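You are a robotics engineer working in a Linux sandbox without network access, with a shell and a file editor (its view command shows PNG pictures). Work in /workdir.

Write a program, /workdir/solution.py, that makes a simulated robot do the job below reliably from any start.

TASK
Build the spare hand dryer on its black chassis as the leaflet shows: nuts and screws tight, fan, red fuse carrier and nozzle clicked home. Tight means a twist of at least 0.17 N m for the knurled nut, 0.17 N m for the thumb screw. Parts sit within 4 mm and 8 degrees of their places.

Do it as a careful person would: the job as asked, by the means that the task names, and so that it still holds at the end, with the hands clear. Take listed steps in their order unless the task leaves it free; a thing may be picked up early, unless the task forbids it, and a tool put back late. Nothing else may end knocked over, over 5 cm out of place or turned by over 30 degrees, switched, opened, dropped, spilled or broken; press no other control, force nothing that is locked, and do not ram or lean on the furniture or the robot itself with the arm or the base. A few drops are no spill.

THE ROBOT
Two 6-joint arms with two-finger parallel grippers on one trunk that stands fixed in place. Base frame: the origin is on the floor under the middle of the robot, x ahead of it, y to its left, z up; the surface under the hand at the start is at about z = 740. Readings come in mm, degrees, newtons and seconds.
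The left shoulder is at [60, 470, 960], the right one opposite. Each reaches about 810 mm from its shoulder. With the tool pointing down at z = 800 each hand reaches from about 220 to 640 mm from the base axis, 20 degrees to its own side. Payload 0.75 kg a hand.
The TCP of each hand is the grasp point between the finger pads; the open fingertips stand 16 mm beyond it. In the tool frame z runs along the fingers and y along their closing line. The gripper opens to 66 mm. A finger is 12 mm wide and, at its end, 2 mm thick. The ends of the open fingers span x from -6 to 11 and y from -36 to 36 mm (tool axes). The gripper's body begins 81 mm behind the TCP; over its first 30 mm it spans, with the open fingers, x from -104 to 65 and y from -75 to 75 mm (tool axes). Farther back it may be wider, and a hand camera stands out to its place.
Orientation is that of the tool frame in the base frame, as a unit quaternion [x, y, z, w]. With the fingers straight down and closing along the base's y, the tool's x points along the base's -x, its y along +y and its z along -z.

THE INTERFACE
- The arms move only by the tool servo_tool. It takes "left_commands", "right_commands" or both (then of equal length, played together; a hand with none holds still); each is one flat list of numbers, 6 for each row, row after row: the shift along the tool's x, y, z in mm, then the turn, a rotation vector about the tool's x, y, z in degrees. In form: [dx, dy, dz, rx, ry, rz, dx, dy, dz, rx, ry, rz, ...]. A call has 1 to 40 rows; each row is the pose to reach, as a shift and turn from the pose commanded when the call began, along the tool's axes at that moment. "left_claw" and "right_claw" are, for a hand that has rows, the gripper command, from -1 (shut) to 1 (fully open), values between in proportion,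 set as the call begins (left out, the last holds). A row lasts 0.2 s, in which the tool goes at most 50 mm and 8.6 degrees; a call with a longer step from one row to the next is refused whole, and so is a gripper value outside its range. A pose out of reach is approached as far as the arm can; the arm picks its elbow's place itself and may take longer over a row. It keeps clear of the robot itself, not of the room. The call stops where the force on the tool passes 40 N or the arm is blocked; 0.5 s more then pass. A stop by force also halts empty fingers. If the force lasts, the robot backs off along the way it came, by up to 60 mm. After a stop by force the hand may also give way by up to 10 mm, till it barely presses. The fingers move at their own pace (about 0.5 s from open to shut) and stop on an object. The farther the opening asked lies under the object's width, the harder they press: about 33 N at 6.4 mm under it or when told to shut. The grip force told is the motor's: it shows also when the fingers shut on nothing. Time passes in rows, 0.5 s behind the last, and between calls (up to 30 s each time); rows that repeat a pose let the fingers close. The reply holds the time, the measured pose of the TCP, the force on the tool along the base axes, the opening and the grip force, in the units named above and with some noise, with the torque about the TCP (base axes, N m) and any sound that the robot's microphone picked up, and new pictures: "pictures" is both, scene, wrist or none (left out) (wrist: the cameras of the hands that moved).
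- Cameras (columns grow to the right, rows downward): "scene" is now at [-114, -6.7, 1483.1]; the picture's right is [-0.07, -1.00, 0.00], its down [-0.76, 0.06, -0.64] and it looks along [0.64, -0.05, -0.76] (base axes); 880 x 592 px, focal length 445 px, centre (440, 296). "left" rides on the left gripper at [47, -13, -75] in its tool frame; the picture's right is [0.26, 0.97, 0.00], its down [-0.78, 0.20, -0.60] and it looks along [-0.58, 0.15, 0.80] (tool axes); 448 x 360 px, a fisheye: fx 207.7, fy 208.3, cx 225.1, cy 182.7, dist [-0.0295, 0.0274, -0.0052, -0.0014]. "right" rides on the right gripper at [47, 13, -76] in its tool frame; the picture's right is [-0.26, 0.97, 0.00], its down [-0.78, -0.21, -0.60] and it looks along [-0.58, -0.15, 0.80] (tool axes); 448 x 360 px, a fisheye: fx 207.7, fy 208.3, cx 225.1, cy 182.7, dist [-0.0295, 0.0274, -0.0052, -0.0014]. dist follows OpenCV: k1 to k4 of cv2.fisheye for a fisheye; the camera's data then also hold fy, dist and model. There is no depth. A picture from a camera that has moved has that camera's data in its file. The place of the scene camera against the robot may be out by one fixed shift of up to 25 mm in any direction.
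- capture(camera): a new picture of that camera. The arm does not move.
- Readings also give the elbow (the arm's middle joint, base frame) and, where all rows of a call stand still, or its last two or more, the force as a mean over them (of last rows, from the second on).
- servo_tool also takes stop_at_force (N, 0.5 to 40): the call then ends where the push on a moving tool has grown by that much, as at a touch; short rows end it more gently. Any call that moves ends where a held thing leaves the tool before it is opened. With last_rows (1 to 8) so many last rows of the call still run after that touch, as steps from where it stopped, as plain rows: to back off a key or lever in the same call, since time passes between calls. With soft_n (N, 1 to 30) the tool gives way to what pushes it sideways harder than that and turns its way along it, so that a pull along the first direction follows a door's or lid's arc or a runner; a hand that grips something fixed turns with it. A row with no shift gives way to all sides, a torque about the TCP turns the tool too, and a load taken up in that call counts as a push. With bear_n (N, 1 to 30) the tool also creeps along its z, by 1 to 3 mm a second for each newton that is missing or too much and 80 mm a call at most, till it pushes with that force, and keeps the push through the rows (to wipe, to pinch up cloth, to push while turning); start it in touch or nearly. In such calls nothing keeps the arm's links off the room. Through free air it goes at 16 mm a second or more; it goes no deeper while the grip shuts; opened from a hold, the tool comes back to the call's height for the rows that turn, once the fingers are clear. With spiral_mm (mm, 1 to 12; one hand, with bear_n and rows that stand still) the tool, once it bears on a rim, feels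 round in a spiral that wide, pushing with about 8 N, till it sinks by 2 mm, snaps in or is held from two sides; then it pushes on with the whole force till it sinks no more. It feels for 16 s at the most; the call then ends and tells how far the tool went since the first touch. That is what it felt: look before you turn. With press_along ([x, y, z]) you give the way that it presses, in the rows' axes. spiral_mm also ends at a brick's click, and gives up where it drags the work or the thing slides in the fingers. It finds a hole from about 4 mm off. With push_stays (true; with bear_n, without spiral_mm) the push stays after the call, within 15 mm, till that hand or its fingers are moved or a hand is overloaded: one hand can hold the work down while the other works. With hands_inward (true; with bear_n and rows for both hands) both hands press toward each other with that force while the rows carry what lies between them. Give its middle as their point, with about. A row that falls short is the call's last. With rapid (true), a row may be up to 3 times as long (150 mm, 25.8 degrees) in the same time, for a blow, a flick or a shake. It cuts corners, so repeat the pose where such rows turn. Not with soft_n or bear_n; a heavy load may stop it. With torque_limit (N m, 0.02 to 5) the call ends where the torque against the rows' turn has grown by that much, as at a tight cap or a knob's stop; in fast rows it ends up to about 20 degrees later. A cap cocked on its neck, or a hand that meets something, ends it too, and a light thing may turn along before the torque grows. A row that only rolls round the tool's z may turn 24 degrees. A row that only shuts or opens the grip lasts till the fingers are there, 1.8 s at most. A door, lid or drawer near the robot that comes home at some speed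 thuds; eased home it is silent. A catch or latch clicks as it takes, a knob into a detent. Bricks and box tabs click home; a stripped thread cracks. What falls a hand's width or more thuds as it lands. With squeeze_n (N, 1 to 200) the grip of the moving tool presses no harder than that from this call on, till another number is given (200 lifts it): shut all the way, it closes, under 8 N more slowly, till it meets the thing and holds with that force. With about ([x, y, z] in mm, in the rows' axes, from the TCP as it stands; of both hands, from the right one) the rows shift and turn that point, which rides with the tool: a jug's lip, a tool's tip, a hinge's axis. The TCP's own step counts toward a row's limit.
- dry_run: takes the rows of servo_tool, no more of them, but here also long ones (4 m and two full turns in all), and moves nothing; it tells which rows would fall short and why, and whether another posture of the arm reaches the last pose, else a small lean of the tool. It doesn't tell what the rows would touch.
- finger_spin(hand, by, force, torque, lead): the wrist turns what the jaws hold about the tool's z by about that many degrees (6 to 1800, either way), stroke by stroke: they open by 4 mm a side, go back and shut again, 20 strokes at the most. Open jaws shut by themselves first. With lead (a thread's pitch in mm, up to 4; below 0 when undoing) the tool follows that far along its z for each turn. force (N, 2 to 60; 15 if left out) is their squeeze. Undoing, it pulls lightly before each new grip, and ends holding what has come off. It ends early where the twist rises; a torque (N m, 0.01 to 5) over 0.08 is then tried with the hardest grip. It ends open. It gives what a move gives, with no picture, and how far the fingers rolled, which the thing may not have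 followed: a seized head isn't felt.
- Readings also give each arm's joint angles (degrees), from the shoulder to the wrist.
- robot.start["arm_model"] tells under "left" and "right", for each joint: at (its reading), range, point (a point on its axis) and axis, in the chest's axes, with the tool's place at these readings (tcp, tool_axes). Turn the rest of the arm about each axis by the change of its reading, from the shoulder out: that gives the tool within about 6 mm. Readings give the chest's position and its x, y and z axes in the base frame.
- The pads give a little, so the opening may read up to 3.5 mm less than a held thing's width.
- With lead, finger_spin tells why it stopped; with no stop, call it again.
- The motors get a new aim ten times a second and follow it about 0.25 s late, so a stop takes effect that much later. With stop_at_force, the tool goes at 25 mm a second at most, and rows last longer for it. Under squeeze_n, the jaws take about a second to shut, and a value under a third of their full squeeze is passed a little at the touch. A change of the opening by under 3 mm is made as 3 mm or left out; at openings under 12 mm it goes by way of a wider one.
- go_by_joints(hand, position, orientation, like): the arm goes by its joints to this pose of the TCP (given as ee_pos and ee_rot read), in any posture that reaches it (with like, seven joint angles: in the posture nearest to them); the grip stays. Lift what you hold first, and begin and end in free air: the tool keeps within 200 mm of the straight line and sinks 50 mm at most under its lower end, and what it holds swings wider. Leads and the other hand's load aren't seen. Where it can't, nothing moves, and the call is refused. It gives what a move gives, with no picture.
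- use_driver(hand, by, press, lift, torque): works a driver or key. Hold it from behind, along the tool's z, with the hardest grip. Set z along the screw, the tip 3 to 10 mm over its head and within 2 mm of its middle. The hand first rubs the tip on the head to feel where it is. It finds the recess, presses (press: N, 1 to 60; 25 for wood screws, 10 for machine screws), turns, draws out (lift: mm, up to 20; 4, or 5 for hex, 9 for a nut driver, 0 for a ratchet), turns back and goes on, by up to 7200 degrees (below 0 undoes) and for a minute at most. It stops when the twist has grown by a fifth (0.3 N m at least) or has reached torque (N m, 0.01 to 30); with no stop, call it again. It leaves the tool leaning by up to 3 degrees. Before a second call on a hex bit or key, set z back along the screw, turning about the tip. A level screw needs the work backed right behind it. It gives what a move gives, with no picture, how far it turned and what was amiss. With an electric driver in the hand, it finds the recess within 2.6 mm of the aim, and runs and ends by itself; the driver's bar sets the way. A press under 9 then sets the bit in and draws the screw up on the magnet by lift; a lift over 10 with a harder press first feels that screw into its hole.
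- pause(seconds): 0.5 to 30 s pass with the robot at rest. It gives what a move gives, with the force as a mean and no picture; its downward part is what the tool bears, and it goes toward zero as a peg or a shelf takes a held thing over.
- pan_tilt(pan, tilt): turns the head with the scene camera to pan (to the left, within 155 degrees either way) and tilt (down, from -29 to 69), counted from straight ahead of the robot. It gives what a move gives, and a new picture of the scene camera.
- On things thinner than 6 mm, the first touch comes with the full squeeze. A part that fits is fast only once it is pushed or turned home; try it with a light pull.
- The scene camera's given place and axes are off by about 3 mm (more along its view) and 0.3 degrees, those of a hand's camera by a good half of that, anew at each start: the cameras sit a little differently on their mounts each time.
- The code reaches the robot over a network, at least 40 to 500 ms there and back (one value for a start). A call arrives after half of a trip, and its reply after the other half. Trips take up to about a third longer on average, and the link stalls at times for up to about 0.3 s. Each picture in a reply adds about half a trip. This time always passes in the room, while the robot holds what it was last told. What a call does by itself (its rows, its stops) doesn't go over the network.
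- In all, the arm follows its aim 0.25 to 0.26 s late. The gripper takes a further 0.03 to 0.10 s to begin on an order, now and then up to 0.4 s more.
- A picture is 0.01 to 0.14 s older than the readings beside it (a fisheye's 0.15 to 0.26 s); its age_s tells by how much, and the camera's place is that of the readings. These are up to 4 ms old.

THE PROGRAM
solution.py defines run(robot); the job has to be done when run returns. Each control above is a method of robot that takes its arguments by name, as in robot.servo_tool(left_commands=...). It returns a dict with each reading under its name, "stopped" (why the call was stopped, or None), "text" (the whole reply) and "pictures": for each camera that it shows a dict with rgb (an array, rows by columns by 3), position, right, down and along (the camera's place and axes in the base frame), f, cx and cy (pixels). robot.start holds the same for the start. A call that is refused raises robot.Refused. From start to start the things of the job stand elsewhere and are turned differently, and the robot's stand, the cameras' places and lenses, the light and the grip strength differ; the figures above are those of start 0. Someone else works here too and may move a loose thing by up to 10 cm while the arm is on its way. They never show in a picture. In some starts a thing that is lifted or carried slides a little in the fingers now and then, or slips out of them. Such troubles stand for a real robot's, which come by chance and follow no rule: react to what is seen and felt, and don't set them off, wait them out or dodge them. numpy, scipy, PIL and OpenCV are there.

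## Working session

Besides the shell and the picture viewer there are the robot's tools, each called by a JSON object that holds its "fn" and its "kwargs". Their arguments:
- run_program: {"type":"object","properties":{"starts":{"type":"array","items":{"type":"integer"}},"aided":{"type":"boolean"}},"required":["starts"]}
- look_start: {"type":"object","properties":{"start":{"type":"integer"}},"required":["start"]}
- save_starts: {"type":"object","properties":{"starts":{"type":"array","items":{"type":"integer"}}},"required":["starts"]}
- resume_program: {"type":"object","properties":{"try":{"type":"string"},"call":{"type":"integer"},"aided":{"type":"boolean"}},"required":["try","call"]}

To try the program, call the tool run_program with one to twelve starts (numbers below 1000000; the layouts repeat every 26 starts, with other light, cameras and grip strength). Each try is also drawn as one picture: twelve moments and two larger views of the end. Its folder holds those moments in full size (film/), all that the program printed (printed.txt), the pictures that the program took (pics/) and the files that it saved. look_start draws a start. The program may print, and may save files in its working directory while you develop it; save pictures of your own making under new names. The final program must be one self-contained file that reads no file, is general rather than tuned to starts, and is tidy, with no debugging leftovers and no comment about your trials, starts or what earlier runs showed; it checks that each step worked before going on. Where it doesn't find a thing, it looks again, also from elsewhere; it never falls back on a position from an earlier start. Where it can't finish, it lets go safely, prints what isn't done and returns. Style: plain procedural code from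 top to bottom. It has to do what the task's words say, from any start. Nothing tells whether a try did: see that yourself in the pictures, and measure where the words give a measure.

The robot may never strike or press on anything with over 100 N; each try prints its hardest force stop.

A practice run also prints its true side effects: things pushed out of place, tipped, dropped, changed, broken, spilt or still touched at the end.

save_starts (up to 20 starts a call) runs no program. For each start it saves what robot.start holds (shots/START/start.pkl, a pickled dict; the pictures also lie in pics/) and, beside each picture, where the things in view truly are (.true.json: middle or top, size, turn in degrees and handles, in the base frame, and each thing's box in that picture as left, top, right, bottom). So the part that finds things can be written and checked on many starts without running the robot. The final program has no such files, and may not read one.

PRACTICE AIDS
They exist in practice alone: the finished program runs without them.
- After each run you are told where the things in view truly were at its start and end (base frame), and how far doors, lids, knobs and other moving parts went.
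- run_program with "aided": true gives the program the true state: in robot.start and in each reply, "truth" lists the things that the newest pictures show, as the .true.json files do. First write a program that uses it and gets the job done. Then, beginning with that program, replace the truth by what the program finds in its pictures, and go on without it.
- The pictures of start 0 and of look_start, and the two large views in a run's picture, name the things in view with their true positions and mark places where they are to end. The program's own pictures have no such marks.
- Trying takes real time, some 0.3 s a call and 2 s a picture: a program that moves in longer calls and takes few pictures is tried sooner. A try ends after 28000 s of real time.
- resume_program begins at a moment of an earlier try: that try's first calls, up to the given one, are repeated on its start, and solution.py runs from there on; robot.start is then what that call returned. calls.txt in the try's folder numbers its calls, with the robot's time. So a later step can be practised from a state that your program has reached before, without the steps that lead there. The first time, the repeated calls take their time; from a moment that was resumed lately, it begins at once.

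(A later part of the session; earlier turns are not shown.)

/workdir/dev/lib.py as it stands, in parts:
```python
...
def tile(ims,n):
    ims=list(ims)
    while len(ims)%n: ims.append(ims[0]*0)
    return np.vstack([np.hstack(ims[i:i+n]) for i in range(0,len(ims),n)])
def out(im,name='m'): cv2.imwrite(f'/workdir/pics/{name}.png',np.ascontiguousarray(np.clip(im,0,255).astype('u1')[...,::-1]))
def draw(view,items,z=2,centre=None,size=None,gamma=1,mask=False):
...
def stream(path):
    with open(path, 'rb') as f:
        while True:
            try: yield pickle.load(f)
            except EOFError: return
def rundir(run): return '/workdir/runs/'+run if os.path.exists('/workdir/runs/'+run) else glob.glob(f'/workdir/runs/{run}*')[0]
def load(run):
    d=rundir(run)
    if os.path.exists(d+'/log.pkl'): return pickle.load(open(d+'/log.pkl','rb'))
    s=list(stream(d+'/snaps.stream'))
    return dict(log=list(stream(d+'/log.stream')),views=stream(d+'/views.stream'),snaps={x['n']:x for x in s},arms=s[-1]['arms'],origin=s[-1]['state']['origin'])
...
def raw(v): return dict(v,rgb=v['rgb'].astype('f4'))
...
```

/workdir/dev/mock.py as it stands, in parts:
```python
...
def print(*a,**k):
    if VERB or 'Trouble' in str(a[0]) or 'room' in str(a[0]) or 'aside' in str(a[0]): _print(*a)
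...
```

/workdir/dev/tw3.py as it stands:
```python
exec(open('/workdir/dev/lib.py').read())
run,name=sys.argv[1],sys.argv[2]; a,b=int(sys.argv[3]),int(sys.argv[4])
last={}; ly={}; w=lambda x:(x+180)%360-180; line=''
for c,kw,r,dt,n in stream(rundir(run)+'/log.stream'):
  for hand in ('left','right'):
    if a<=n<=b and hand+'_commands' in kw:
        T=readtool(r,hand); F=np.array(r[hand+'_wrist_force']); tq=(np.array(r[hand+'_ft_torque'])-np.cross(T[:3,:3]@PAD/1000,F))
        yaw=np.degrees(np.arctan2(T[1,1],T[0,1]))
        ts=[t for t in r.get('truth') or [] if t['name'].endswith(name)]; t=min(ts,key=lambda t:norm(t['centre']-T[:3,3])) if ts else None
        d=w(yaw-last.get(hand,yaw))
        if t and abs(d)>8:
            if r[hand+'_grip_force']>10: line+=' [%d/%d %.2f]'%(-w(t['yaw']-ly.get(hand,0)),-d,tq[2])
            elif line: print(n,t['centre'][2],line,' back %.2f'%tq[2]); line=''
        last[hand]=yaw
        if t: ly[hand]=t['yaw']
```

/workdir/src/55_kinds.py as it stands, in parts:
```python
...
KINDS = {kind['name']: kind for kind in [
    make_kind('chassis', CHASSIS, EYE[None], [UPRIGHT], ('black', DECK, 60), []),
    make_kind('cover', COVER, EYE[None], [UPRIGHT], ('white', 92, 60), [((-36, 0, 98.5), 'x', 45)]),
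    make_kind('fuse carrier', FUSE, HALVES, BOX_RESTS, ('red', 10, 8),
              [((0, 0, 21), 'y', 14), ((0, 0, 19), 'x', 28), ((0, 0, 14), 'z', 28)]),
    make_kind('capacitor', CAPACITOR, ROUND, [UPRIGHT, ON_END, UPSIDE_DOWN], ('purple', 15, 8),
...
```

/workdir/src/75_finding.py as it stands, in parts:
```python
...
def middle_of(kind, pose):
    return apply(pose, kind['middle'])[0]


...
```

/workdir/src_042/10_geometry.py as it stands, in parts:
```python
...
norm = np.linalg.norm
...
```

```bash
cd /workdir; for r in runs/046_*; do echo "== $r"; grep -E "Trouble|FAILED|ABORT|STOPPED|Traceback|TRUTH|twists|room|aside|drag|SHORT|thud|crack" $r/debug.txt | cut -c1-210; done | head -220
```

```text
== runs/046_start158
 473    twists [-0.01  0.12  0.02  0.01 -0.03  0.   -0.1  -0.   -0.22 -0.    0.1   0.05 -0.02  0.17  0.21  0.18  0.13  0.07  0.15  0.14] -0.1 7.5
 523   room None ['cover']
 523   aside cover 127
 692    twists [-0.02 -0.04 -0.02  0.   -0.02  0.1  -0.04  0.01  0.   -0.01 -0.01  0.04 -0.02  0.07  0.19  0.16  0.17  0.16  0.23  0.17] 0.1 6.6
1131    twists [-0.    0.   -0.05  0.05 -0.05 -0.09  0.04 -0.02  0.02 -0.05  0.02  0.06  0.31  0.16  0.02  0.26  0.14  0.18  0.19  0.19] -1.3 6.7
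1293    twists [-0.05 -0.02 -0.05  0.01  0.    0.01  0.   -0.04 -0.05  0.4   0.19  0.05  0.3   0.36  0.19  0.25  0.35  0.19  0.33  0.36] -2.8 7.1
== runs/046_start209
 429    twists [ 0.    0.    0.    0.    0.    0.    0.    0.    0.    0.    0.01 -0.01  0.03  0.21  0.21  0.26  0.22  0.24  0.2   0.21] 1.3 6.9
 603 STOPPED stopped in row 12 (right hand): the held thing left the tool; the commanded pose is now the measured one
 603 Trouble: the right arm was stopped in row 12 (right hand): the held thing left the tool; the commanded pose is now the measured one.
 636 STOPPED stopped in row 9 (right hand): the held thing left the tool; the commanded pose is now the measured one
 636 Trouble: the right arm was stopped in row 9 (right hand): the held thing left the tool; the commanded pose is now the measured one.
 650 STOPPED stopped in row 8 (right hand): the force on the tool passed its limit at 45 N (the readings are from after the stop); the commanded pose is now the measured one
 650 Trouble: the right arm was stopped in row 8 (right hand): the force on the tool passed its limit at 45 N (the readings are from after the stop); the commanded pose is now the measured one.
 710 STOPPED stopped in row 9 (right hand): the held thing left the tool; the commanded pose is now the measured one
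 710 Trouble: the right arm was stopped in row 9 (right hand): the held thing left the tool; the commanded pose is now the measured one.
 772    twists [0.23 0.42 0.27 0.04 0.28 0.46 0.44 0.03 0.22 0.26 0.38 0.27] -1.1 1.2
1159    twists [ 0.03 -0.02 -0.04  0.03 -0.01 -0.07 -0.02  0.01 -0.09  0.    0.03 -0.04 -0.03  0.23  0.2   0.3   0.27  0.35  0.24  0.32] -1.4 6.7
1321    twists [ 0.01 -0.05 -0.03  0.02 -0.17  0.01 -0.05  0.06  0.01  0.03  0.04  0.32  0.28  0.23  0.24  0.25  0.36  0.39  0.33  0.33] -0.3 7.0
== runs/046_start211
 522 STOPPED stopped in row 9 (left hand): the held thing left the tool; the commanded pose is now the measured one
 522 Trouble: the left arm was stopped in row 9 (left hand): the held thing left the tool; the commanded pose is now the measured one.
 561 STOPPED stopped in row 11 (left hand): the held thing left the tool; the commanded pose is now the measured one
 561 Trouble: the left arm was stopped in row 11 (left hand): the held thing left the tool; the commanded pose is now the measured one.
 605    twists [0.33 0.34 0.26 0.18 0.28 0.15 0.11 0.21] -0.1 0.7
 713    twists [ 0.02  0.06 -0.02  0.03 -0.06 -0.04 -0.06 -0.01 -0.06  0.01  0.   -0.02 -0.03  0.03  0.02 -0.1  -0.02  0.04 -0.02 -0.12] -0.4 3.3
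 817   room None None
 817 Trouble: no hand can bring the fuse carrier to its place.
 823   room None None
 823 Trouble: no hand can bring the fuse carrier to its place.
 830   room None None
 830 Trouble: no hand can bring the fuse carrier to its place.
 837   room None None
 837 Trouble: no hand can bring the fuse carrier to its place.
 844   room None None
 844 Trouble: no hand can bring the fuse carrier to its place.
 844 FAILED fuse carrier it does not work
1100 Trouble: the fingers missed the thumb screw.
1159 STOPPED stopped in row 10 (left hand): the held thing left the tool; the commanded pose is now the measured one
1159 Trouble: the left arm was stopped in row 10 (left hand): the held thing left the tool; the commanded pose is now the measured one.
1208    twists [0.41 0.21 0.4  0.25 0.35 0.24 0.33 0.24] 0.5 0.8
1330 Trouble: the fingers missed the thumb screw.
1364 STOPPED stopped in row 10 (right hand): the held thing left the tool; the commanded pose is now the measured one
1364 Trouble: the right arm was stopped in row 10 (right hand): the held thing left the tool; the commanded pose is now the measured one.
1394 STOPPED stopped in row 10 (right hand): the held thing left the tool; the commanded pose is now the measured one
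1394 Trouble: the right arm was stopped in row 10 (right hand): the held thing left the tool; the commanded pose is now the measured one.
1423 Trouble: the fingers missed the thumb screw.
1451 STOPPED stopped in row 11 (right hand): the held thing left the tool; the commanded pose is now the measured one
1451 Trouble: the right arm was stopped in row 11 (right hand): the held thing left the tool; the commanded pose is now the measured one.
1451 FAILED thumb screw it does not work
== runs/046_start213
 527 Trouble: the fingers missed the knurled nut.
 532 Trouble: the chassis does not show.
 537 Trouble: the chassis does not show.
 542 Trouble: the chassis does not show.
 586 Trouble: the fingers missed the knurled nut.
 586 FAILED knurled nut it does not work
 592 Trouble: the knurled nut is not where it was.
 602 Trouble: the knurled nut is not where it was.
 612 Trouble: the knurled nut is not where it was.
 632 Trouble: the chassis does not show.
 860    twists [-0.03  0.01 -0.01  0.    0.01 -0.05 -0.1  -0.03 -0.04  0.   -0.03 -0.05  0.04  0.24  0.08  0.23  0.17  0.22  0.23  0.19] -0.9 6.8
1021 Trouble: the fuse carrier has not clicked.
1037 Trouble: the fuse carrier has not clicked.
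1053 Trouble: the fuse carrier has not clicked.
1358    twists [-0.    0.01 -0.04 -0.03  0.03 -0.01 -0.05  0.04  0.    0.   -0.04  0.02 -0.02  0.17  0.15  0.14  0.17  0.17  0.14  0.27] -1.2 6.7
1485 STOPPED stopped in row 12 (right hand): the held thing left the tool; the commanded pose is now the measured one
1485 Trouble: the right arm was stopped in row 12 (right hand): the held thing left the tool; the commanded pose is now the measured one.
1527    twists [0.22 0.22 0.21 0.27 0.22 0.3  0.21 0.36] -1.6 1.0
== runs/046_start219
 473    twists [ 0.07  0.15  0.07 -0.18 -0.1  -0.06  0.03  0.09  0.03 -0.    0.06  0.12  0.04  0.03 -0.01  0.01  0.05  0.04  0.03 -0.  ] 0.0 8.6
 501 Trouble: the knurled nut is not where it was.
 528 STOPPED stopped in row 11 (right hand): the held thing left the tool; the commanded pose is now the measured one
 528 HEARD thud
 528 Trouble: the right arm was stopped in row 11 (right hand): the held thing left the tool; the commanded pose is now the measured one.
 721    twists [-0.04 -0.09  0.02 -0.    0.02 -0.02 -0.02 -0.01 -0.03  0.3   0.07  0.26  0.11  0.18 -0.    0.27  0.    0.28  0.    0.25] -0.5 7.0
1121 Trouble: the fingers missed the thumb screw.
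1238    twists [ 0.01  0.03  0.01  0.04  0.01 -0.03 -0.08  0.02 -0.   -0.05 -0.01  0.03  0.36  0.12  0.15  0.33  0.18  0.35  0.14  0.27] -1.8 3.5
1371 STOPPED stopped in row 11 (right hand): the held thing left the tool; the commanded pose is now the measured one
1371 Trouble: the right arm was stopped in row 11 (right hand): the held thing left the tool; the commanded pose is now the measured one.
1412 Trouble: the fingers missed the thumb screw.
1439 STOPPED stopped in row 10 (right hand): the held thing left the tool; the commanded pose is now the measured one
1439 Trouble: the right arm was stopped in row 10 (right hand): the held thing left the tool; the commanded pose is now the measured one.
1485    twists [0.35 0.32 0.32 0.25 0.23 0.19 0.35 0.26] -1.1 1.0
1526 STOPPED stopped in row 4 (right hand): the force on the tool passed its limit at 40 N (the readings are from after the stop); the commanded pose is now the measured one
1526 Trouble: the right arm was stopped in row 4 (right hand): the force on the tool passed its limit at 40 N (the readings are from after the stop); the commanded pose is now the measured one.
1531 Trouble: the nozzle is not where it was.
1535 Trouble: the nozzle is not where it was.
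1539 Trouble: the nozzle is not where it was.
1543 Trouble: the nozzle is not where it was.
1543 FAILED nozzle it does not work
== runs/046_start221
 257 Trouble: the knurled nut is not where it was.
 460    twists [ 0.05  0.03 -0.03 -0.01  0.   -0.01  0.14  0.07  0.12  0.08  0.15  0.02  0.07  0.1   0.14  0.14  0.11  0.06  0.04  0.19] -0.0 7.6
 647 STOPPED stopped in row 9 (right hand): the held thing left the tool; the commanded pose is now the measured one
 647 Trouble: the right arm was stopped in row 9 (right hand): the held thing left the tool; the commanded pose is now the measured one.
 696 STOPPED stopped in row 7 (right hand): the held thing left the tool; the commanded pose is now the measured one
 696 Trouble: the right arm was stopped in row 7 (right hand): the held thing left the tool; the commanded pose is now the measured one.
 730 STOPPED stopped in row 10 (right hand): the held thing left the tool; the commanded pose is now the measured one
 730 Trouble: the right arm was stopped in row 10 (right hand): the held thing left the tool; the commanded pose is now the measured one.
 757 STOPPED stopped in row 9 (right hand): the held thing left the tool; the commanded pose is now the measured one
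 757 Trouble: the right arm was stopped in row 9 (right hand): the held thing left the tool; the commanded pose is now the measured one.
 797    twists [0.13 0.27 0.21 0.16 0.17 0.23 0.18 0.04 0.22] -1.6 1.0
1187 Trouble: the thumb screw does not show on its thread.
1192 Trouble: the thumb screw does not show on its thread.
1197 Trouble: the thumb screw does not show on its thread.
1202 Trouble: the thumb screw does not show on its thread.
1207 Trouble: the thumb screw does not show on its thread.
1207 FAILED thumb screw it does not work
1345    twists [-0.02 -0.03  0.02  0.    0.01 -0.04 -0.01 -0.07  0.02  0.03  0.02 -0.03  0.01 -0.06  0.    0.07 -0.06 -0.01 -0.01 -0.13] 0.4 5.0
== runs/046_start224
 525    twists [ 0.01 -0.03  0.07  0.09  0.06  0.08  0.04  0.05  0.04 -0.07 -0.01  0.04  0.02 -0.07 -0.   -0.   -0.02  0.07 -0.05  0.01] 1.4 8.0
 685    twists [ 0.   -0.01  0.02 -0.03  0.05  0.02 -0.01 -0.    0.01  0.21  0.04  0.25  0.02  0.34  0.06  0.22  0.05  0.3   0.1   0.28] 0.2 7.5
 867 Trouble: the fuse carrier has not clicked.
1117    twists [-0.03  0.03 -0.07 -0.1   0.02 -0.   -0.01 -0.04 -0.05  0.02  0.06  0.21  0.19  0.25  0.21  0.14  0.27  0.27  0.18  0.29] -1.6 6.7
1257    twists [ 0.04 -0.04 -0.11  0.05  0.01  0.01  0.03  0.01 -0.03  0.07 -0.04  0.29  0.2   0.19  0.23  0.08  0.24  0.14  0.19  0.21] -0.8 7.0
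== runs/046_start228
 170   room None None
 170 Trouble: no hand can bring the motor mount to its place.
 177   room ((-86.0, -69.0, 83), array([-22.,   0.,   0.])) []
 185    drag [18.06 -0.74  0.15  0.69 -1.77 -0.16] [20.   7.7  0. ]
 186    drag [ 7.69 -1.94 -0.14  0.22 -0.67 -0.48] [17.4  6.5 -0.4]
 187    drag [ 0.49 -1.85 -0.4   0.05  0.08 -0.55] [12.3  4.  -0.3]
 203 STOPPED stopped in row 5 (right hand): the force on the tool passed its limit at 40 N (the readings are from after the stop); the commanded pose is now the measured one
 203 Trouble: the right arm was stopped in row 5 (right hand): the force on the tool passed its limit at 40 N (the readings are from after the stop); the commanded pose is now the measured one.
 221 STOPPED stopped in row 5 (right hand): the force on the tool passed its limit at 40 N (the readings are from after the stop); the commanded pose is now the measured one
 221 Trouble: the right arm was stopped in row 5 (right hand): the force on the tool passed its limit at 40 N (the readings are from after the stop); the commanded pose is now the measured one.
 238 STOPPED stopped in row 5 (right hand): the force on the tool passed its limit at 40 N (the readings are from after the stop); the commanded pose is now the measured one
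 238 Trouble: the right arm was stopped in row 5 (right hand): the force on the tool passed its limit at 40 N (the readings are from after the stop); the commanded pose is now the measured one.
 257 Trouble: the motor mount is not in the fingers.
 257 FAILED motor mount it does not work
 260 ABORTED
== runs/046_start229
 272 Trouble: the knurled nut is not where it was.
 413 SHORT row 2 (row 2: joint 2 at its end (1 is at the shoulder); short by 3.0 mm and 0.0 degrees)
 413 Trouble: the left arm was short of its goal.
 480    twists [-0.01  0.01 -0.02 -0.01 -0.    0.05 -0.04  0.08  0.03 -0.01  0.06 -0.01  0.01  0.15  0.41  0.38  0.31  0.38  0.34] -0.4 2.1
 653 STOPPED stopped in row 6 (right hand): the held thing left the tool; the commanded pose is now the measured one
 653 Trouble: the right arm was stopped in row 6 (right hand): the held thing left the tool; the commanded pose is now the measured one.
 674 STOPPED stopped in row 4 (right hand): the held thing left the tool; the commanded pose is now the measured one
 674 Trouble: the right arm was stopped in row 4 (right hand): the held thing left the tool; the commanded pose is now the measured one.
 705 STOPPED stopped in row 10 (right hand): the held thing left the tool; the commanded pose is now the measured one
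 705 Trouble: the right arm was stopped in row 10 (right hand): the held thing left the tool; the commanded pose is now the measured one.
 726 STOPPED stopped in row 4 (right hand): the held thing left the tool; the commanded pose is now the measured one
 726 Trouble: the right arm was stopped in row 4 (right hand): the held thing left the tool; the commanded pose is now the measured one.
 781 STOPPED stopped in row 10 (right hand): the held thing left the tool; the commanded pose is now the measured one
 781 Trouble: the right arm was stopped in row 10 (right hand): the held thing left the tool; the commanded pose is now the measured one.
 781 FAILED knurled nut it does not work
 976 Trouble: the fuse carrier has not clicked.
1299    twists [ 0.   -0.03  0.03 -0.03  0.   -0.02 -0.05  0.02  0.05 -0.04  0.04  0.02  0.13  0.19  0.16  0.17  0.13  0.22  0.06  0.09] -1.7 6.5
1430 STOPPED stopped in row 11 (right hand): the held thing left the tool; the commanded pose is now the measured one
1430 Trouble: the right arm was stopped in row 11 (right hand): the held thing left the tool; the commanded pose is now the measured one.
1461 STOPPED stopped in row 11 (right hand): the held thing left the tool; the commanded pose is now the measured one
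1461 Trouble: the right arm was stopped in row 11 (right hand): the held thing left the tool; the commanded pose is now the measured one.
1489 STOPPED stopped in row 12 (right hand): the held thing left the tool; the commanded pose is now the measured one
1489 Trouble: the right arm was stopped in row 12 (right hand): the held thing left the tool; the commanded pose is now the measured one.
1518 STOPPED stopped in row 10 (right hand): the held thing left the tool; the commanded pose is now the measured one
1518 Trouble: the right arm was stopped in row 10 (right hand): the held thing left the tool; the commanded pose is now the measured one.
1548 STOPPED stopped in row 12 (right hand): the held thing left the tool; the commanded pose is now the measured one
1548 Trouble: the right arm was stopped in row 12 (right hand): the held thing left the tool; the commanded pose is now the measured one.
1548 FAILED thumb screw it does not work
== runs/046_start230
 260 STOPPED stopped in row 7 (right hand): the held thing left the tool; the commanded pose is now the measured one
 260 Trouble: the right arm was stopped in row 7 (right hand): the held thing left the tool; the commanded pose is now the measured one.
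 509    twists [ 0.04  0.02 -0.04 -0.02  0.02 -0.04 -0.07 -0.34  0.03  0.02 -0.05 -0.02 -0.    0.14  0.21  0.21  0.15  0.14  0.12  0.18] -0.3 6.8
 683    twists [-0.01 -0.04  0.03 -0.04 -0.03  0.01  0.01 -0.03  0.02  0.02  0.06  0.11  0.2   0.06  0.23  0.15  0.18  0.09  0.25  0.08] -0.5 7.1
 937 Trouble: the arm does not reach.
 943 HEARD thud, thud
1037 Trouble: the sensor board is not to be found.
1117 Trouble: the sensor board is not to be found.
1190 Trouble: the sensor board is not to be found.
1276 Trouble: the sensor board is not to be found.
1276 FAILED sensor board it does not work
1348 Trouble: the sensor board is not to be found.
1418 Trouble: the sensor board is not to be found.
1496 Trouble: the sensor board is not to be found.
1567 Trouble: the sensor board is not to be found.
1647 Trouble: the sensor board is not to be found.
1647 FAILED cover it does not work
1647 ABORTED
== runs/046_start231
 511 STOPPED stopped in row 2 (left hand): the force on the tool passed its limit at 40 N (the readings are from after the stop); the commanded pose is now the measured one
 511 Trouble: the left arm was stopped in row 2 (left hand): the force on the tool passed its limit at 40 N (the readings are from after the stop); the commanded pose is now the measured one.
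 549    twists [0.14 0.13 0.15 0.16 0.2  0.18 0.16] -0.9 0.8
 717    twists [-0.07 -0.06  0.01 -0.03 -0.04 -0.03 -0.03  0.03 -0.03 -0.07  0.   -0.01 -0.04  0.33  0.19  0.17  0.26  0.26  0.36  0.24] -0.4 6.8
1160 SHORT row 1 (row 1: the arm is stretched; short by 0.0 mm and 3.0 degrees)
1160 Trouble: the left arm was short of its goal.
1206    twists [0.48 0.17 0.08 0.28 0.25 0.39 0.21 0.37] -0.9 0.7
1326 Trouble: the fingers missed the thumb screw.
1355 Trouble: the fingers missed the thumb screw.
1382 STOPPED stopped in row 12 (right hand): the held thing left the tool; the commanded pose is now the measured one
1382 Trouble: the right arm was stopped in row 12 (right hand): the held thing left the tool; the commanded pose is now the measured one.
1412 STOPPED stopped in row 10 (right hand): the held thing left the tool; the commanded pose is now the measured one
1412 Trouble: the right arm was stopped in row 10 (right hand): the held thing left the tool; the commanded pose is now the measured one.
1441 Trouble: the fingers missed the thumb screw.
1441 FAILED thumb screw it does not work
== runs/046_start233
 420    twists [ 0.01 -0.02 -0.07  0.02 -0.03 -0.01 -0.02 -0.03 -0.09  0.01 -0.01 -0.05 -0.04  0.27  0.14  0.15  0.1   0.16  0.12  0.1 ] -0.3 6.5
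 584 STOPPED stopped in row 6 (right hand): the held thing left the tool; the commanded pose is now the measured one
 584 Trouble: the right arm was stopped in row 6 (right hand): the held thing left the tool; the commanded pose is now the measured one.
 628 STOPPED stopped in row 6 (right hand): the held thing left the tool; the commanded pose is now the measured one
 628 Trouble: the right arm was stopped in row 6 (right hand): the held thing left the tool; the commanded pose is now the measured one.
 669    twists [ 0.29  0.31  0.34  0.08  0.2   0.27  0.06  0.3  -0.01] -0.5 0.9
 920 Trouble: the thumb screw is not in the fingers.
 941 Trouble: the thumb screw is not in the fingers.
1134    twists [-0.06  0.02  0.01 -0.06 -0.    0.05  0.01 -0.01 -0.05  0.    0.15  0.04  0.15  0.15  0.09  0.18  0.17  0.13  0.26  0.17] -0.2 6.9
1254 STOPPED stopped in row 11 (right hand): the held thing left the tool; the commanded pose is now the measured one
1254 Trouble: the right arm was stopped in row 11 (right hand): the held thing left the tool; the commanded pose is now the measured one.
1282 Trouble: the fingers missed the thumb screw.
1311 STOPPED stopped in row 12 (right hand): the held thing left the tool; the commanded pose is now the measured one
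1311 Trouble: the right arm was stopped in row 12 (right hand): the held thing left the tool; the commanded pose is now the measured one.
1340 STOPPED stopped in row 9 (right hand): the held thing left the tool; the commanded pose is now the measured one
1340 Trouble: the right arm was stopped in row 9 (right hand): the held thing left the tool; the commanded pose is now the measured one.
1366 STOPPED stopped in row 9 (right hand): the held thing left the tool; the commanded pose is now the measured one
1366 Trouble: the right arm was stopped in row 9 (right hand): the held thing left the tool; the commanded pose is now the measured one.
1366 FAILED thumb screw it does not work
```

```bash
cd /workdir; grep -E "turning|@ (knurled|thumb)" runs/046_*/debug.txt | sed 's/runs.046_start//; s/.debug.txt//; s/clock.*//' | awk '{printf "%s %s%s", $0, "|", (NR%8==0?"\n":"")}' | tr -s ' '; echo; python3 dev/tw3.py 046_start211 nut 630 715 | tail -12;  python3 dev/tw3.py 046_start219 nut 380 475 | tail -25
```

```text
158: 282 turning left 13 35.0 |158: 473 @ knurled nut |158: 543 turning right 15 35.0 |158: 692 @ knurled nut |158: 970 turning left 21 40.0 |158:1131 @ thumb screw |158:1154 turning right 33 20.0 |158:1293 @ thumb screw |
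209: 272 turning right 9 20.0 |209: 429 @ knurled nut |209: 469 turning right 28 20.0 |209: 606 turning right 37 15.0 |209: 639 turning right 29 25.0 |209: 653 turning right 28 25.0 |209: 713 turning right 30 25.0 |209: 772 @ knurled nut |
209:1044 turning right 25 35.0 |209:1159 @ thumb screw |209:1200 turning right 37 0.0 |209:1321 @ thumb screw |211: 352 turning left 12 30.0 |211: 525 turning left 14 30.0 |211: 564 turning left 13 30.0 |211: 605 @ knurled nut |
211: 652 turning right 18 20.0 |211: 713 @ knurled nut |211: 958 turning left 26 35.0 |211:1103 turning left 29 30.0 |211:1162 turning left 29 25.0 |211:1208 @ thumb screw |211:1230 turning right 37 0.0 |211:1333 turning right 37 0.0 |
211:1367 turning right 37 0.0 |211:1397 turning right 37 0.0 |211:1426 turning right 37 0.0 |211:1451 @ thumb screw |213: 335 turning left 11 35.0 |213: 529 turning left 11 35.0 |213: 534 turning left 11 35.0 |213: 539 turning left 11 35.0 |
213: 544 turning left 11 35.0 |213: 587 @ knurled nut |213: 677 turning right 8 30.0 |213: 860 @ knurled nut |213:1213 turning left 17 40.0 |213:1358 @ thumb screw |213:1386 turning right 37 0.0 |213:1488 turning right 37 0.0 |
213:1527 @ thumb screw |219: 288 turning left 10 35.0 |219: 473 @ knurled nut |219: 565 turning right 15 20.0 |219: 721 @ knurled nut |219:1016 turning left 16 40.0 |219:1123 turning left 16 45.0 |219:1238 @ thumb screw |
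219:1263 turning right 37 0.0 |219:1374 turning right 37 0.0 |219:1415 turning right 37 0.0 |219:1442 turning right 37 0.0 |219:1485 @ thumb screw |221: 289 turning left 10 40.0 |221: 460 @ knurled nut |221: 514 turning right 23 20.0 |
221: 650 turning right 23 20.0 |221: 699 turning right 26 15.0 |221: 733 turning right 26 15.0 |221: 760 turning right 26 20.0 |221: 797 @ knurled nut |221:1111 turning right 15 45.0 |221:1189 turning right 13 45.0 |221:1194 turning right 12 45.0 |
221:1199 turning right 12 45.0 |221:1204 turning right 11 45.0 |221:1207 @ thumb screw |221:1262 turning right 37 0.0 |221:1345 @ thumb screw |224: 349 turning right 9 25.0 |224: 525 @ knurled nut |224: 567 turning right 37 10.0 |
224: 685 @ knurled nut |224: 985 turning right 23 35.0 |224:1117 @ thumb screw |224:1138 turning right 37 0.0 |224:1257 @ thumb screw |229: 303 turning left 12 40.0 |229: 416 turning left 9 40.0 |229: 480 @ knurled nut |
229: 528 turning right 23 20.0 |229: 656 turning right 23 20.0 |229: 677 turning right 24 20.0 |229: 708 turning right 24 20.0 |229: 729 turning right 25 15.0 |229: 781 @ knurled nut |229:1126 turning right 13 45.0 |229:1299 @ thumb screw |
229:1323 turning right 37 0.0 |229:1433 turning right 37 0.0 |229:1464 turning right 37 0.0 |229:1492 turning right 37 0.0 |229:1521 turning right 37 0.0 |229:1548 @ thumb screw |230: 330 turning right 8 20.0 |230: 509 @ knurled nut |
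230: 562 turning right 35 15.0 |230: 683 @ knurled nut |231: 346 turning left 11 35.0 |231: 514 turning left 9 35.0 |231: 549 @ knurled nut |231: 598 turning right 19 25.0 |231: 717 @ knurled nut |231: 975 turning left 13 45.0 |
231:1163 turning left 13 45.0 |231:1206 @ thumb screw |231:1227 turning right 37 0.0 |231:1329 turning right 37 0.0 |231:1358 turning right 37 0.0 |231:1385 turning right 37 0.0 |231:1415 turning right 37 0.0 |231:1442 @ thumb screw |
233: 264 turning left 13 30.0 |233: 420 @ knurled nut |233: 445 turning right 22 30.0 |233: 587 turning right 22 30.0 |233: 631 turning right 22 30.0 |233: 669 @ knurled nut |233: 973 turning left 26 35.0 |233:1134 @ thumb screw |
233:1156 turning right 37 0.0 |233:1257 turning right 37 0.0 |233:1285 turning right 37 0.0 |233:1314 turning right 37 0.0 |233:1343 turning right 37 0.0 |233:1366 @ thumb screw |
673 788.0  [43/44 0.10] [40/40 0.04]  back -0.05
676 788.0  [46/45 0.09] [40/40 0.02]  back -0.09
680 788.0  [45/44 0.11] [40/40 0.16]  back -0.14
683 788.0  [46/45 0.06] [40/40 0.15]  back -0.10
687 788.0  [44/45 0.03] [40/40 0.08]  back -0.08
690 788.0  [44/44 0.03] [40/40 0.12]  back -0.06
694 788.0  [45/45 0.01] [40/40 0.13]  back -0.14
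697 788.0  [46/45 0.08] [40/40 0.11]  back -0.14
701 788.0  [45/45 0.05] [41/40 0.16]  back -0.10
704 788.0  [45/45 0.10] [40/40 0.02]  back -0.13
708 788.0  [45/45 0.07] [40/40 0.17]  back -0.10
711 788.0  [45/45 0.07] [40/40 0.02]  back -0.06
407 788.0  [44/45 0.14]  back -0.15
410 788.0  [46/46 0.16]  back -0.16
412 788.0  [45/46 0.13]  back -0.21
414 788.0  [45/45 0.23]  back -0.12
418 788.0  [16/45 0.30]  back -0.18
420 788.0  [0/45 0.23]  back -0.20
423 788.0  [0/45 0.33]  back -0.18
426 788.0  [0/45 0.24]  back -0.17
428 788.0  [0/45 0.01]  back -0.15
430 788.0  [0/46 0.09]  back -0.21
433 788.0  [0/45 0.13]  back -0.18
435 788.0  [0/45 0.20]  back -0.14
439 788.0  [0/45 0.28]  back -0.16
442 788.0  [0/45 0.22]  back -0.13
444 788.0  [5/45 0.21]  back -0.19
446 788.0  [0/45 0.28]  back -0.15
450 788.0  [1/45 0.35]  back -0.04
452 788.0  [0/45 0.27]  back -0.17
455 788.0  [0/45 0.26]  back -0.21
459 788.0  [0/45 0.23]  back -0.15
462 788.0  [0/45 0.25]  back -0.13
464 788.0  [0/45 0.30]  back -0.17
467 788.0  [0/45 0.29]  back -0.11
469 788.0  [0/45 0.30]  back -0.20
471 788.0  [0/45 0.27]  back -0.15
```

```bash
cd /workdir; python3 dev/tw3.py 046_start224 nut 440 530 | tail -22;  python3 dev/tw3.py 046_start221 screw 1230 1350 | tail -12; sed -n '/^1230/,$p' runs/046_start221/debug.txt | grep -E "proud|seat|turning|sight" | cut -c1-150 | head -30; grep -E "^ *11[5-9][0-9]" runs/046_start221/debug.txt | cut -c1-150 | head -20
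```

```text
473 788.0  [39/38 0.36]  back -0.21
475 788.0  [40/38 0.31]  back -0.13
478 788.0  [39/39 0.37]  back -0.15
480 788.0  [38/38 0.33]  back -0.20
482 788.0  [40/38 0.43]  back -0.20
485 788.0  [17/38 0.46]  back -0.18
488 788.0  [0/38 0.42]  back -0.16
491 788.0  [0/38 0.45]  back -0.21
493 788.0  [0/38 0.40]  back -0.13
495 788.0  [0/39 0.42]  back -0.21
498 788.0  [0/38 0.43]  back -0.15
500 788.0  [0/39 0.35]  back -0.18
502 788.0  [0/38 0.40]  back -0.15
504 788.0  [0/38 0.45]  back -0.17
507 788.0  [0/38 0.44]  back -0.19
509 788.0  [0/38 0.36]  back -0.18
511 788.0  [0/38 0.43]  back -0.26
513 788.0  [1/38 0.43]  back -0.21
516 788.0  [0/38 0.41]  back -0.28
519 788.0  [0/38 0.50]  back -0.25
521 788.0  [0/38 0.38]  back -0.18
523 788.0  [0/38 0.44]  back -0.17
1263 851.0  [19/18 0.19]  back -0.16
1284 851.0  [44/44 0.18] [45/45 0.15] [45/45 0.20] [45/44 0.18]  back -0.13
1291 850.0  [45/45 0.19] [45/44 0.19] [45/45 0.15] [45/44 0.16]  back -0.21
1297 850.0  [43/43 0.19] [45/45 0.19] [46/45 0.19] [45/44 0.11]  back -0.11
1305 849.0  [44/44 0.14] [45/44 0.23] [45/45 0.14] [45/44 0.20]  back -0.12
1312 849.0  [44/44 0.17] [45/44 0.20] [45/44 0.21] [45/45 0.23]  back -0.11
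1318 848.0  [45/44 0.17] [46/45 0.17] [45/44 0.20] [44/44 0.19]  back -0.19
1324 848.0  [45/44 0.20] [45/44 0.16] [45/44 0.18] [45/45 0.12]  back -0.11
1330 847.0  [45/45 0.21] [45/44 0.22] [45/45 0.21] [45/44 0.16]  back -0.14
1336 847.0  [44/43 0.20] [46/45 0.13] [44/44 0.20] [46/45 0.25]  back -0.17
1343 846.0  [45/45 0.14] [45/44 0.18] [45/44 0.19] [45/45 0.06]  back -0.15
1233    sight cover [-0.01 -0.17  1.34 -0.33 -0.14 -0.1 ] 0.39 885
1242    sight cover [-5.8   1.15  1.29 -0.26 -0.23 -0.  ] 0.41 907
1252    sight cover [-10.36   1.13  -0.39  -0.41  -0.17  -0.05] 0.53 902
1262    turning right 37 0.0
1265    sight cover [-2.71  1.26 -0.06 -0.06 -0.18 -0.07] 0.77 819
1265    proud [-2.47  1.71  5.23] [ 0.99 -0.63 -3.82] 0.55
1277    sight cover [ 0.19  0.23  0.1  -0.02 -0.18  0.1 ] 0.73 781
1277    proud [-1.98  1.39  3.32] [ 0.47 -0.25 -1.65] 0.59
1285    sight cover [-0.18 -0.41  0.15 -0.13 -0.21  0.08] 0.71 764
1285    proud [-1.75  1.26  1.99] [ 1.58 -0.95  1.74] 0.75
1292    sight cover [-0.03 -0.15  0.22 -0.13 -0.21 -0.1 ] 0.75 760
1292    proud [-0.96  0.79  2.37] [ 1.16 -0.69  1.21] 0.76
1298    sight cover [-0.1  -0.13 -0.02 -0.14 -0.2  -0.  ] 0.7 741
1298    proud [-0.37  0.44  2.47] [ 0.78 -0.25  0.92] 0.76
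1306    sight cover [-0.3   0.19  0.18 -0.03 -0.13 -0.12] 0.73 777
1306    proud [0.01 0.32 2.43] [ 0.4  -0.19  0.36] 0.74
1313    sight cover [-0.01 -0.04  0.11 -0.07 -0.11 -0.03] 0.72 775
1313    proud [0.21 0.22 2.11] [ 0.56 -0.23  0.33] 0.79
1319    sight cover [ 0.13  0.    0.19 -0.19 -0.19  0.14] 0.71 779
1319    proud [0.49 0.1  1.78] [0.19 0.05 0.52] 0.77
1325    sight cover [-0.31 -0.5   0.05 -0.12 -0.16  0.22] 0.72 780
1325    proud [0.59 0.13 1.54] [0.08 0.04 0.29] 0.77
1331    sight cover [ 0.26  0.15  0.17 -0.14 -0.23  0.1 ] 0.72 772
1331    proud [0.63 0.15 1.19] [-0.03  0.17  0.32] 0.77
1337    sight cover [-0.14  0.12  0.26 -0.03 -0.2  -0.07] 0.72 814
1337    proud [0.61 0.23 0.85] [ 0.15 -0.22 -0.02] 0.82
1344    sight cover [ 0.32 -0.24  0.28 -0.11 -0.23  0.09] 0.72 775
1344    proud [0.69 0.13 0.34] [-0.06  0.02  0.21] 0.83
1361    sight cover [-0.56 -0.41 -0.5   0.04  0.16 -0.07] 0.91 426
1371    sight cover [ 0.91  1.   -0.46 -0.04 -0.05  0.24] 0.9 530
1150    leg 7 0.13 0 [ 0.7 -0.5]
1151    leg 14 0.23 0 [ 1.  -0.5]
1153    sight cover [ 0.54  0.23  0.16  0.01  0.   -0.01] 0.78 336
1153    proud [ 0.9  -1.14  2.85] [ 0.05 -0.04 -0.19] 0.44
1154    leg 7 0.14 0.03 [-0.7 -1.1]
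1155    leg 14 0.27 0.03 [-0.9 -0.4]
1157    leg 7 0.12 -0.01 [ 1.  -0.1]
1158    leg 14 0.26 0.01 [1.4 0.2]
1160    sight cover [ 4.29 -0.74  0.31  0.06 -0.28 -1.05] 0.91 329
1160    proud [ 0.91 -1.18  2.37] [-0.48  0.14 -0.16] 0.33
1162    leg 7 0.1 -0.03 [-3.7  2.5]
1165    leg 14 0.26 0.01 [-0.7  0.7]
1167    leg 7 0.11 -0.02 [-1.8  1.1]
1168    leg 14 0.18 -0.08 [-1.3  0.3]
1170    sight cover [ 3.76  1.28  0.78  0.2  -0.39 -1.07] 0.84 318
1170    proud [ 0.65 -1.12  1.91] [ 0.09 -0.06 -0.4 ] 0.22
1175    leg 7 0.14 0.02 [-2.5  3.1]
1180    leg 14 0.02 -0.24 [-0.9  0.2]
1183    leg 7 0.09 -0.04 [-3.1  2.4]
1185    leg 14 0.24 -0.01 [ 1.6 -1.7]
```

```bash
cd /workdir; awk '$1>=605 && $1<=668' runs/046_start211/debug.txt | cut -c1-150; cat dev/t.py; python3 dev/t.py 046_start211 nut 636 668 | cut -c1-200
```

```text
 605    twists [0.33 0.34 0.26 0.18 0.28 0.15 0.11 0.21] -0.1 0.7
 605 @ knurled nut clock 1524 real 3313 cpu 161 rss 321
 605 Done: knurled nut.
 607   plan 219 left False 55.0
 610    seen [ 0.5   0.09  0.    0.   -0.03 -0.03] 1.03
 613    at [ 0.29 -0.29  0.19 -0.11 -0.05 -0.01]
 616    hold [ 0.07  0.03  0.03 -0.03 -2.15  0.08] 1.07 21.2 [-0.1  0.   1.1  0.1 -1.  -0.6] 1.09
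 619    hold [ 0.04  0.01 -0.01 -0.   -0.09  0.01] 1.53 21.2 [ 0.4  0.  -0.8 -0.   0.2 -0. ] 1.6
 621    lowered [ 2.07 -0.26  1.24 -0.12 -0.26 -0.13] [-2.5  7.6  5.7]
 624   plan 22 right True 20.0
 628    seen [ 0.68  0.62 -0.   -0.01  0.01  0.1 ] 1.23
 632    at [ 0.07 -0.4  -0.97 -0.01  0.03 -0.08]
 635    hold [ 0.19  0.03  0.22  0.1   0.69 -0.07] 1.65 21.2 [-0.5 -0.1  1.6  0.2  0.7 -0.5] 1.7
 638    hold [0.12 0.   0.04 0.   0.27 0.  ] 1.36 21.2 [-0.7 -0.2  1.6  0.   0.1 -0.2] 1.46
 638    sight chassis [ 0.62 -0.74 -0.14  0.16  0.14  0.33] 0.61 911
 643    land [ 0.41  0.51  2.12  0.57 -0.35 -0.14] 7.6
 644    land [-0.66  0.33 -3.51  0.32 -0.12  0.  ] 3.6
 645    lowered [-1.09 -0.06 -2.55 -0.01  0.22  0.01] [-15.3 -14.8   1.8]
 650    sight chassis [-0.44  0.06  0.    0.07  0.22  0.26] 0.73 1167
 652    sight chassis [ 0.22 -0.23 -0.37 -0.07  0.04 -0.35] 0.82 995
 652    seat [-0.1   0.57  0.93  1.54 -0.35  0.23] 1.27 0.4 1.6
 652    turning right 18 20.0
 655    sight chassis [-0.36  0.73  0.08 -0.04  0.15 -0.03] 0.77 1388
 655    proud [-0.1   0.57  0.93] [ 0.05 -0.1  -1.02] 0.6
 663    sight chassis [-0.09 -0.52 -0.03  0.03  0.17  0.09] 0.72 1307
 663    proud [-0.07  0.52  0.42] [0.46 0.07 0.07] 0.61
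 664    leg 9 0.07 0.01 [0.7 0. ]
 665    leg 17 0.04 -0.07 [ 0.1 -0.4]
 667    leg 9 0.08 0.01 [0.9 0. ]
 668    leg 17 0.11 0.02 [ 0.4 -0.3]
exec(open('/workdir/dev/lib.py').read())
run,name,a,b=sys.argv[1],sys.argv[2],int(sys.argv[3]),int(sys.argv[4])
for c,kw,r,t,n in stream(rundir(run)+'/log.stream'):
    if a<=n<=b:
        print(n,[(x['centre'],x.get('turn'),x.get('tilt')) for x in r.get('truth') or [] if name in x['name']])
636 [([519.0, -27.0, 812.0], None, 180), ([519.0, 91.0, 788.0], None, 0)]
637 [([520.0, -25.0, 810.0], None, 179), ([519.0, 91.0, 788.0], None, 0)]
638 [([520.0, -25.0, 810.0], None, 179), ([519.0, 91.0, 788.0], None, 0)]
639 [([521.0, -27.0, 808.0], None, 179), ([519.0, 91.0, 788.0], None, 0)]
640 [([521.0, -26.0, 808.0], None, 179), ([519.0, 91.0, 788.0], None, 0)]
641 [([522.0, -26.0, 808.0], None, 179), ([519.0, 91.0, 788.0], None, 0)]
642 [([520.0, -27.0, 806.0], None, 179), ([519.0, 91.0, 788.0], None, 0)]
643 [([520.0, -25.0, 799.0], None, 178), ([519.0, 91.0, 788.0], None, 0)]
644 [([520.0, -25.0, 793.0], None, 179), ([519.0, 91.0, 788.0], None, 0)]
645 [([519.0, -26.0, 790.0], None, 179), ([519.0, 91.0, 788.0], None, 0)]
646 [([519.0, -25.0, 790.0], None, 179), ([519.0, 91.0, 788.0], None, 0)]
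647 [([519.0, -25.0, 788.0], None, 180), ([519.0, 91.0, 788.0], None, 0)]
648 [([519.0, -25.0, 788.0], None, 180), ([519.0, 91.0, 788.0], None, 0)]
649 [([519.0, -25.0, 788.0], None, 180), ([519.0, 91.0, 788.0], None, 0)]
650 [([519.0, -25.0, 788.0], None, 180), ([519.0, 91.0, 788.0], None, 0)]
651 [([519.0, -25.0, 788.0], None, 180), ([519.0, 91.0, 788.0], None, 0)]
652 [([519.0, -25.0, 788.0], None, 180), ([519.0, 91.0, 788.0], None, 0)]
653 [([519.0, -25.0, 788.0], None, 180), ([519.0, 91.0, 788.0], None, 0)]
654 [([519.0, -25.0, 788.0], None, 180), ([519.0, 91.0, 788.0], None, 0)]
655 [([519.0, -25.0, 788.0], None, 180), ([519.0, 91.0, 788.0], None, 0)]
656 [([519.0, -25.0, 788.0], None, 180), ([519.0, 91.0, 788.0], None, 0)]
657 [([519.0, -25.0, 788.0], None, 180), ([519.0, 91.0, 788.0], None, 0)]
658 [([519.0, -25.0, 788.0], None, 180), ([519.0, 91.0, 788.0], None, 0)]
659 [([519.0, -25.0, 788.0], None, 180), ([519.0, 91.0, 788.0], None, 0)]
660 [([519.0, -25.0, 788.0], None, 180), ([519.0, 91.0, 788.0], None, 0)]
661 [([519.0, -25.0, 788.0], None, 180), ([519.0, 91.0, 788.0], None, 0)]
662 [([519.0, -25.0, 788.0], None, 180), ([519.0, 91.0, 788.0], None, 0)]
663 [([519.0, -25.0, 788.0], None, 180), ([519.0, 91.0, 788.0], None, 0)]
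664 [([520.0, -25.0, 788.0], None, 179), ([519.0, 91.0, 788.0], None, 0)]
665 [([519.0, -25.0, 788.0], None, 179), ([519.0, 91.0, 788.0], None, 0)]
666 [([518.0, -25.0, 788.0], None, 180), ([519.0, 91.0, 788.0], None, 0)]
667 [([520.0, -26.0, 789.0], None, 180), ([519.0, 91.0, 788.0], None, 0)]
668 [([519.0, -26.0, 788.0], None, 179), ([519.0, 91.0, 788.0], None, 0)]
```

```bash
cd /workdir; cat > dev/tt.py <<'E'
exec(open('/workdir/dev/lib.py').read())
# total turn of each fastener on its seat, and the height profile
w=lambda x:(x+180)%360-180
for run in sys.argv[1:]:
    tr=[]; ch0=None
    for c,kw,r,dt,n in stream(rundir(run)+'/log.stream'):
        for t in r.get('truth') or []:
            if t['name'] in('knurled nut','thumb screw') and t['tilt']<4 and (786<t['centre'][2]<796 if 'nut' in t['name'] else 843<t['centre'][2]<853):
                m=[x for x in tr if x['name']==t['name'] and norm(np.subtract(x['c'],t['centre'])[:2])<40]
                if not m: tr.append(dict(name=t['name'],c=t['centre'],yaw=t['yaw'],sum=0,z0=t['centre'][2],n=n,c0=t['centre'])); continue
                x=m[0]; d=w(t['yaw']-x['yaw']); x['sum']-=d if d<120 else d-360; x['yaw']=t['yaw']; x['c']=t['centre']
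    print(run[-3:],' | '.join('%s z%d-%d %.2f moved %s'%(x['name'][-3:],x['z0'],x['c'][2],x['sum']/360,np.subtract(x['c'],x['c0'])[:2]) for x in tr if x['sum']>200))
E
python3 dev/tt.py $(ls runs | grep ^046)
```

```text
158 nut z794-788 6.16 moved [2. 1.] | nut z794-788 6.04 moved [0. 0.] | rew z851-845 6.00 moved [2. 1.] | rew z851-845 6.04 moved [-2. -2.]
209 nut z794-788 6.06 moved [ -4. -15.] | nut z794-788 6.12 moved [-14. -10.] | rew z851-845 6.03 moved [ 1. -2.] | rew z851-845 6.04 moved [-1.  1.]
211 nut z794-788 6.06 moved [4. 2.] | rew z851-845 6.05 moved [-22.  16.] | rew z851-845 6.00 moved [ -3. -14.]
213 nut z794-788 6.08 moved [  4. -13.] | nut z794-788 6.06 moved [-7. -8.] | rew z851-845 6.03 moved [-13.   7.] | rew z851-845 5.99 moved [-2. -9.]
219 nut z794-788 6.05 moved [0. 3.] | nut z794-788 6.04 moved [ 0. -2.] | rew z851-845 6.00 moved [-10.   2.] | rew z851-845 6.03 moved [-5. -7.]
221 nut z794-788 6.08 moved [  1. -12.] | nut z794-788 6.16 moved [-12. -11.] | rew z851-849 2.86 moved [5. 4.] | rew z851-846 5.04 moved [ 0. -1.]
224 nut z795-788 6.03 moved [-6. -5.] | nut z794-788 6.03 moved [0. 2.] | rew z851-845 6.03 moved [-3.  0.] | rew z851-845 6.00 moved [-1. -3.]
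228 
229 nut z794-788 6.05 moved [-16. -27.] | nut z794-788 6.11 moved [-23. -20.] | rew z851-845 6.03 moved [-17.  -4.] | rew z851-845 6.10 moved [ -8. -21.]
230 nut z794-788 6.04 moved [-4. -4.] | nut z794-788 6.04 moved [1. 0.]
231 nut z795-788 6.04 moved [0. 7.] | nut z794-788 6.05 moved [1. 0.] | rew z851-845 6.06 moved [-6. -4.] | rew z851-845 6.07 moved [-4. -7.]
233 nut z794-788 6.05 moved [ 3. -7.] | nut z794-788 6.12 moved [-5. -7.] | rew z851-845 6.01 moved [-14.   0.] | rew z851-845 6.05 moved [ -3. -19.]
```

```bash
cd /workdir; cat dev/w2.py; python3 - <<'E'
import json,glob
for s in range(26):
    T=[]
    for f in sorted(glob.glob(f'/workdir/shots/{s}/pics/*.true.json')):
        for t in json.load(open(f))['things']:
            if not any(u['name']==t['name'] and abs(u['centre'][0]-t['centre'][0])+abs(u['centre'][1]-t['centre'][1])<8 for u in T): T.append(t)
    b=[t for t in T if t['name']=='grey work board'][0]['centre']
    print(s,[(t['name'].split()[-1][:5],int(t['centre'][0]-b[0]-35),int(t['centre'][1]-b[1]),int(t['centre'][2]-749),t['yaw'],t['tilt']) for t in T if t.get('tilt',0) and t['tilt']>8 and t['name'].split()[-1] in('nut','mount','wheel','capacitor','filter','cassette')])
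E
grep -n "inspect knurled\|inspect motor mount" runs/046_start211/debug.txt
```

```text
exec(open('/workdir/dev/lib.py').read())
run=sys.argv[1]; calls=eval(sys.argv[2]); names=sys.argv[3].split(',') if len(sys.argv)>3 else []; z=float(sys.argv[4]) if len(sys.argv)>4 else 1.15
vs=[v for v in stream(rundir(run)+'/views.stream') if not calls or v['call'] in calls]; ims=[]
if not calls: print([(v['call'],v['tag']) for v in vs]); sys.exit()
for v in vs:
    v=raw(v); v['blockers']=[]; items=[(KINDS[n]['form'],p) for n,p in v['parts'] if p is not None and (n in names or 'all' in names)]
    if v['tag']=='scene': im=cv2.resize(draw(v,items,1.5,gamma=.8),(515,414),interpolation=cv2.INTER_AREA) if len(vs)>1 else draw(v,items,1.6,gamma=.8)
    else: im=draw(v,items,z,gamma=.8) if z<1.3 else draw(v,items,z,apply(v['tool'],PAD+(0,0,8))[0],(515,414),.8)
    cv2.putText(im,'%d %s'%(v['call'],v['tag']),(3,14),0,.5,(255,255,0)); ims.append(im)
out(tile(ims,min(3,len(ims))))
0 []
1 [('nut', -4, 397, 4, -42.0, 39)]
2 [('nut', -214, 292, 3, 63.0, 32)]
3 [('mount', -217, -95, 1, -91.0, 90), ('nut', -220, 296, 2, -86.0, 90)]
4 [('capac', -162, 433, 3, 178.0, 90), ('wheel', -1, 396, 8, 141.0, 17), ('nut', -214, 29, 3, 163.0, 31)]
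5 [('mount', 144, 130, 2, -26.0, 35)]
6 []
7 [('wheel', -210, 32, 8, -1.0, 17)]
8 [('capac', -155, 417, 3, -179.0, 90), ('mount', -214, 319, 1, -106.0, 35), ('nut', 74, 405, 2, -180.0, 90)]
9 []
10 [('filte', -24, 433, -1, 47.0, 90)]
11 []
12 []
13 []
14 [('mount', -47, 401, 1, -179.0, 90)]
15 [('mount', -29, 398, 2, -71.0, 37), ('nut', -85, 398, 3, 37.0, 33)]
16 [('casse', -5, 432, 1, -3.0, 90)]
17 [('capac', -65, 430, 3, 3.0, 90), ('mount', -217, 25, 1, 90.0, 90)]
18 []
19 []
20 []
21 [('mount', -193, 400, 1, -44.0, 31), ('nut', 33, 406, 2, 175.0, 90)]
22 []
23 [('nut', -66, 397, 4, -8.0, 39)]
24 []
25 [('mount', -215, 125, 1, -90.0, 90)]
2:  72   inspect knurled nut [-157.  382.    8.] 2 0.98 0.73
7:  92   inspect knurled nut [-221.  295.    2.] 2 1.11 0.61
10: 108   inspect motor mount [ 60. 206.   6.] 2 -0.72 0.04
11: 111   inspect motor mount [ 60. 206.   6.] 3 -0.6 0.08
15: 129   inspect motor mount [-217.  -96.    0.] 2 1.26 0.68
20: 154   inspect motor mount [ 60. 206.   6.] 2 -0.34 0.04
21: 157   inspect motor mount [ 60. 206.   6.] 3 -0.29 0.08
22: 188   inspect motor mount [100. 170.   6.] 2 1.24 0.65
25: 195   inspect motor mount [100. 170.   6.] 2 1.35 0.82
```

```bash
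cd /workdir; cat > dev/w3.py <<'E'
exec(open('/workdir/dev/lib.py').read())
# zoom on a part in given views: RUN "[(call,name,index or near-xyz)]"
run=sys.argv[1]; want=eval(sys.argv[2]); z=float(sys.argv[3]); ims=[]
calls={w[0] for w in want}
vs={v['call']:raw(v) for v in stream(rundir(run)+'/views.stream') if v['call'] in calls}
for c,name,near in want:
    v=vs[c]; ps=[p for n,p in v['parts'] if n==name and p is not None]; p=min(ps,key=lambda p:norm(p[:2,3]-near)); v['blockers']=[]
    im=draw(v,[],z,middle_of(KINDS[name],p),(300,300),.7); cv2.putText(im,'%d'%c,(3,14),0,.5,(255,255,0)); ims.append(im); print(c,p[:3,3],p[:3,2])
out(tile(ims,min(4,len(ims))))
E
python3 dev/w2.py 046_start211 "[]" | tr -d "'" | grep -o "(\(8[0-9]\|9[0-3]\|12[0-9]\|6[0-5][0-9]\|7[0-2]\|6[6-9]\), [a-z_]*)" | tr '\n' ' '
```

```text
(66, overview) (69, inspect) (72, inspect) (80, inspect) (82, inspect) (84, inspect) (86, inspect) (89, inspect) (92, inspect) (120, inspect) (122, inspect) (125, inspect) (127, inspect) (129, inspect) (607, scene) (610, pick) (616, pick) (619, carry_over) (628, pick) (635, pick) (638, carry_over) (650, check_seat) (652, check_seat) (655, on_thread) 
```

```bash
cd /workdir; N="'knurled nut'"; M="'motor mount'"; python3 dev/w3.py 046_start211 "[(69,$N,(-157,382)),(72,$N,(-157,382)),(89,$N,(-221,295)),(92,$N,(-221,295)),(610,$N,(-221,295)),(616,$N,(-221,295)),(628,$N,(0,-200)),(635,$N,(0,-200)),(650,$N,(46,-58)),(652,$N,(46,-58)),(127,$M,(-217,-96)),(129,$M,(-217,-96))]" 6
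```

```text
69 [-157.54  382.03    1.42] [ 0.02 -0.04  1.  ]
72 [-157.54  382.03    1.42] [ 0.02 -0.04  1.  ]
89 [-227.87  294.31    2.32] [ 0.99  0.13 -0.05]
92 [-227.87  294.31    2.32] [ 0.99  0.13 -0.05]
610 [-213.2   295.46    2.85] [-1.   -0.06  0.06]
616 [-223.65  292.75   25.37] [ 1.    0.05 -0.05]
628 [-117.93  -40.26    0.  ] [0. 0. 1.]
635 [-117.54  -39.34   20.97] [ 0. -0.  1.]
650 [ 48.99 -55.8   34.54] [ 0.01 -0.    1.  ]
652 [ 48.99 -55.8   34.54] [ 0.01 -0.    1.  ]
127 [-223.11  -96.34    0.58] [ 1.    0.01 -0.07]
129 [-223.11  -96.34    0.58] [ 1.    0.01 -0.07]
```

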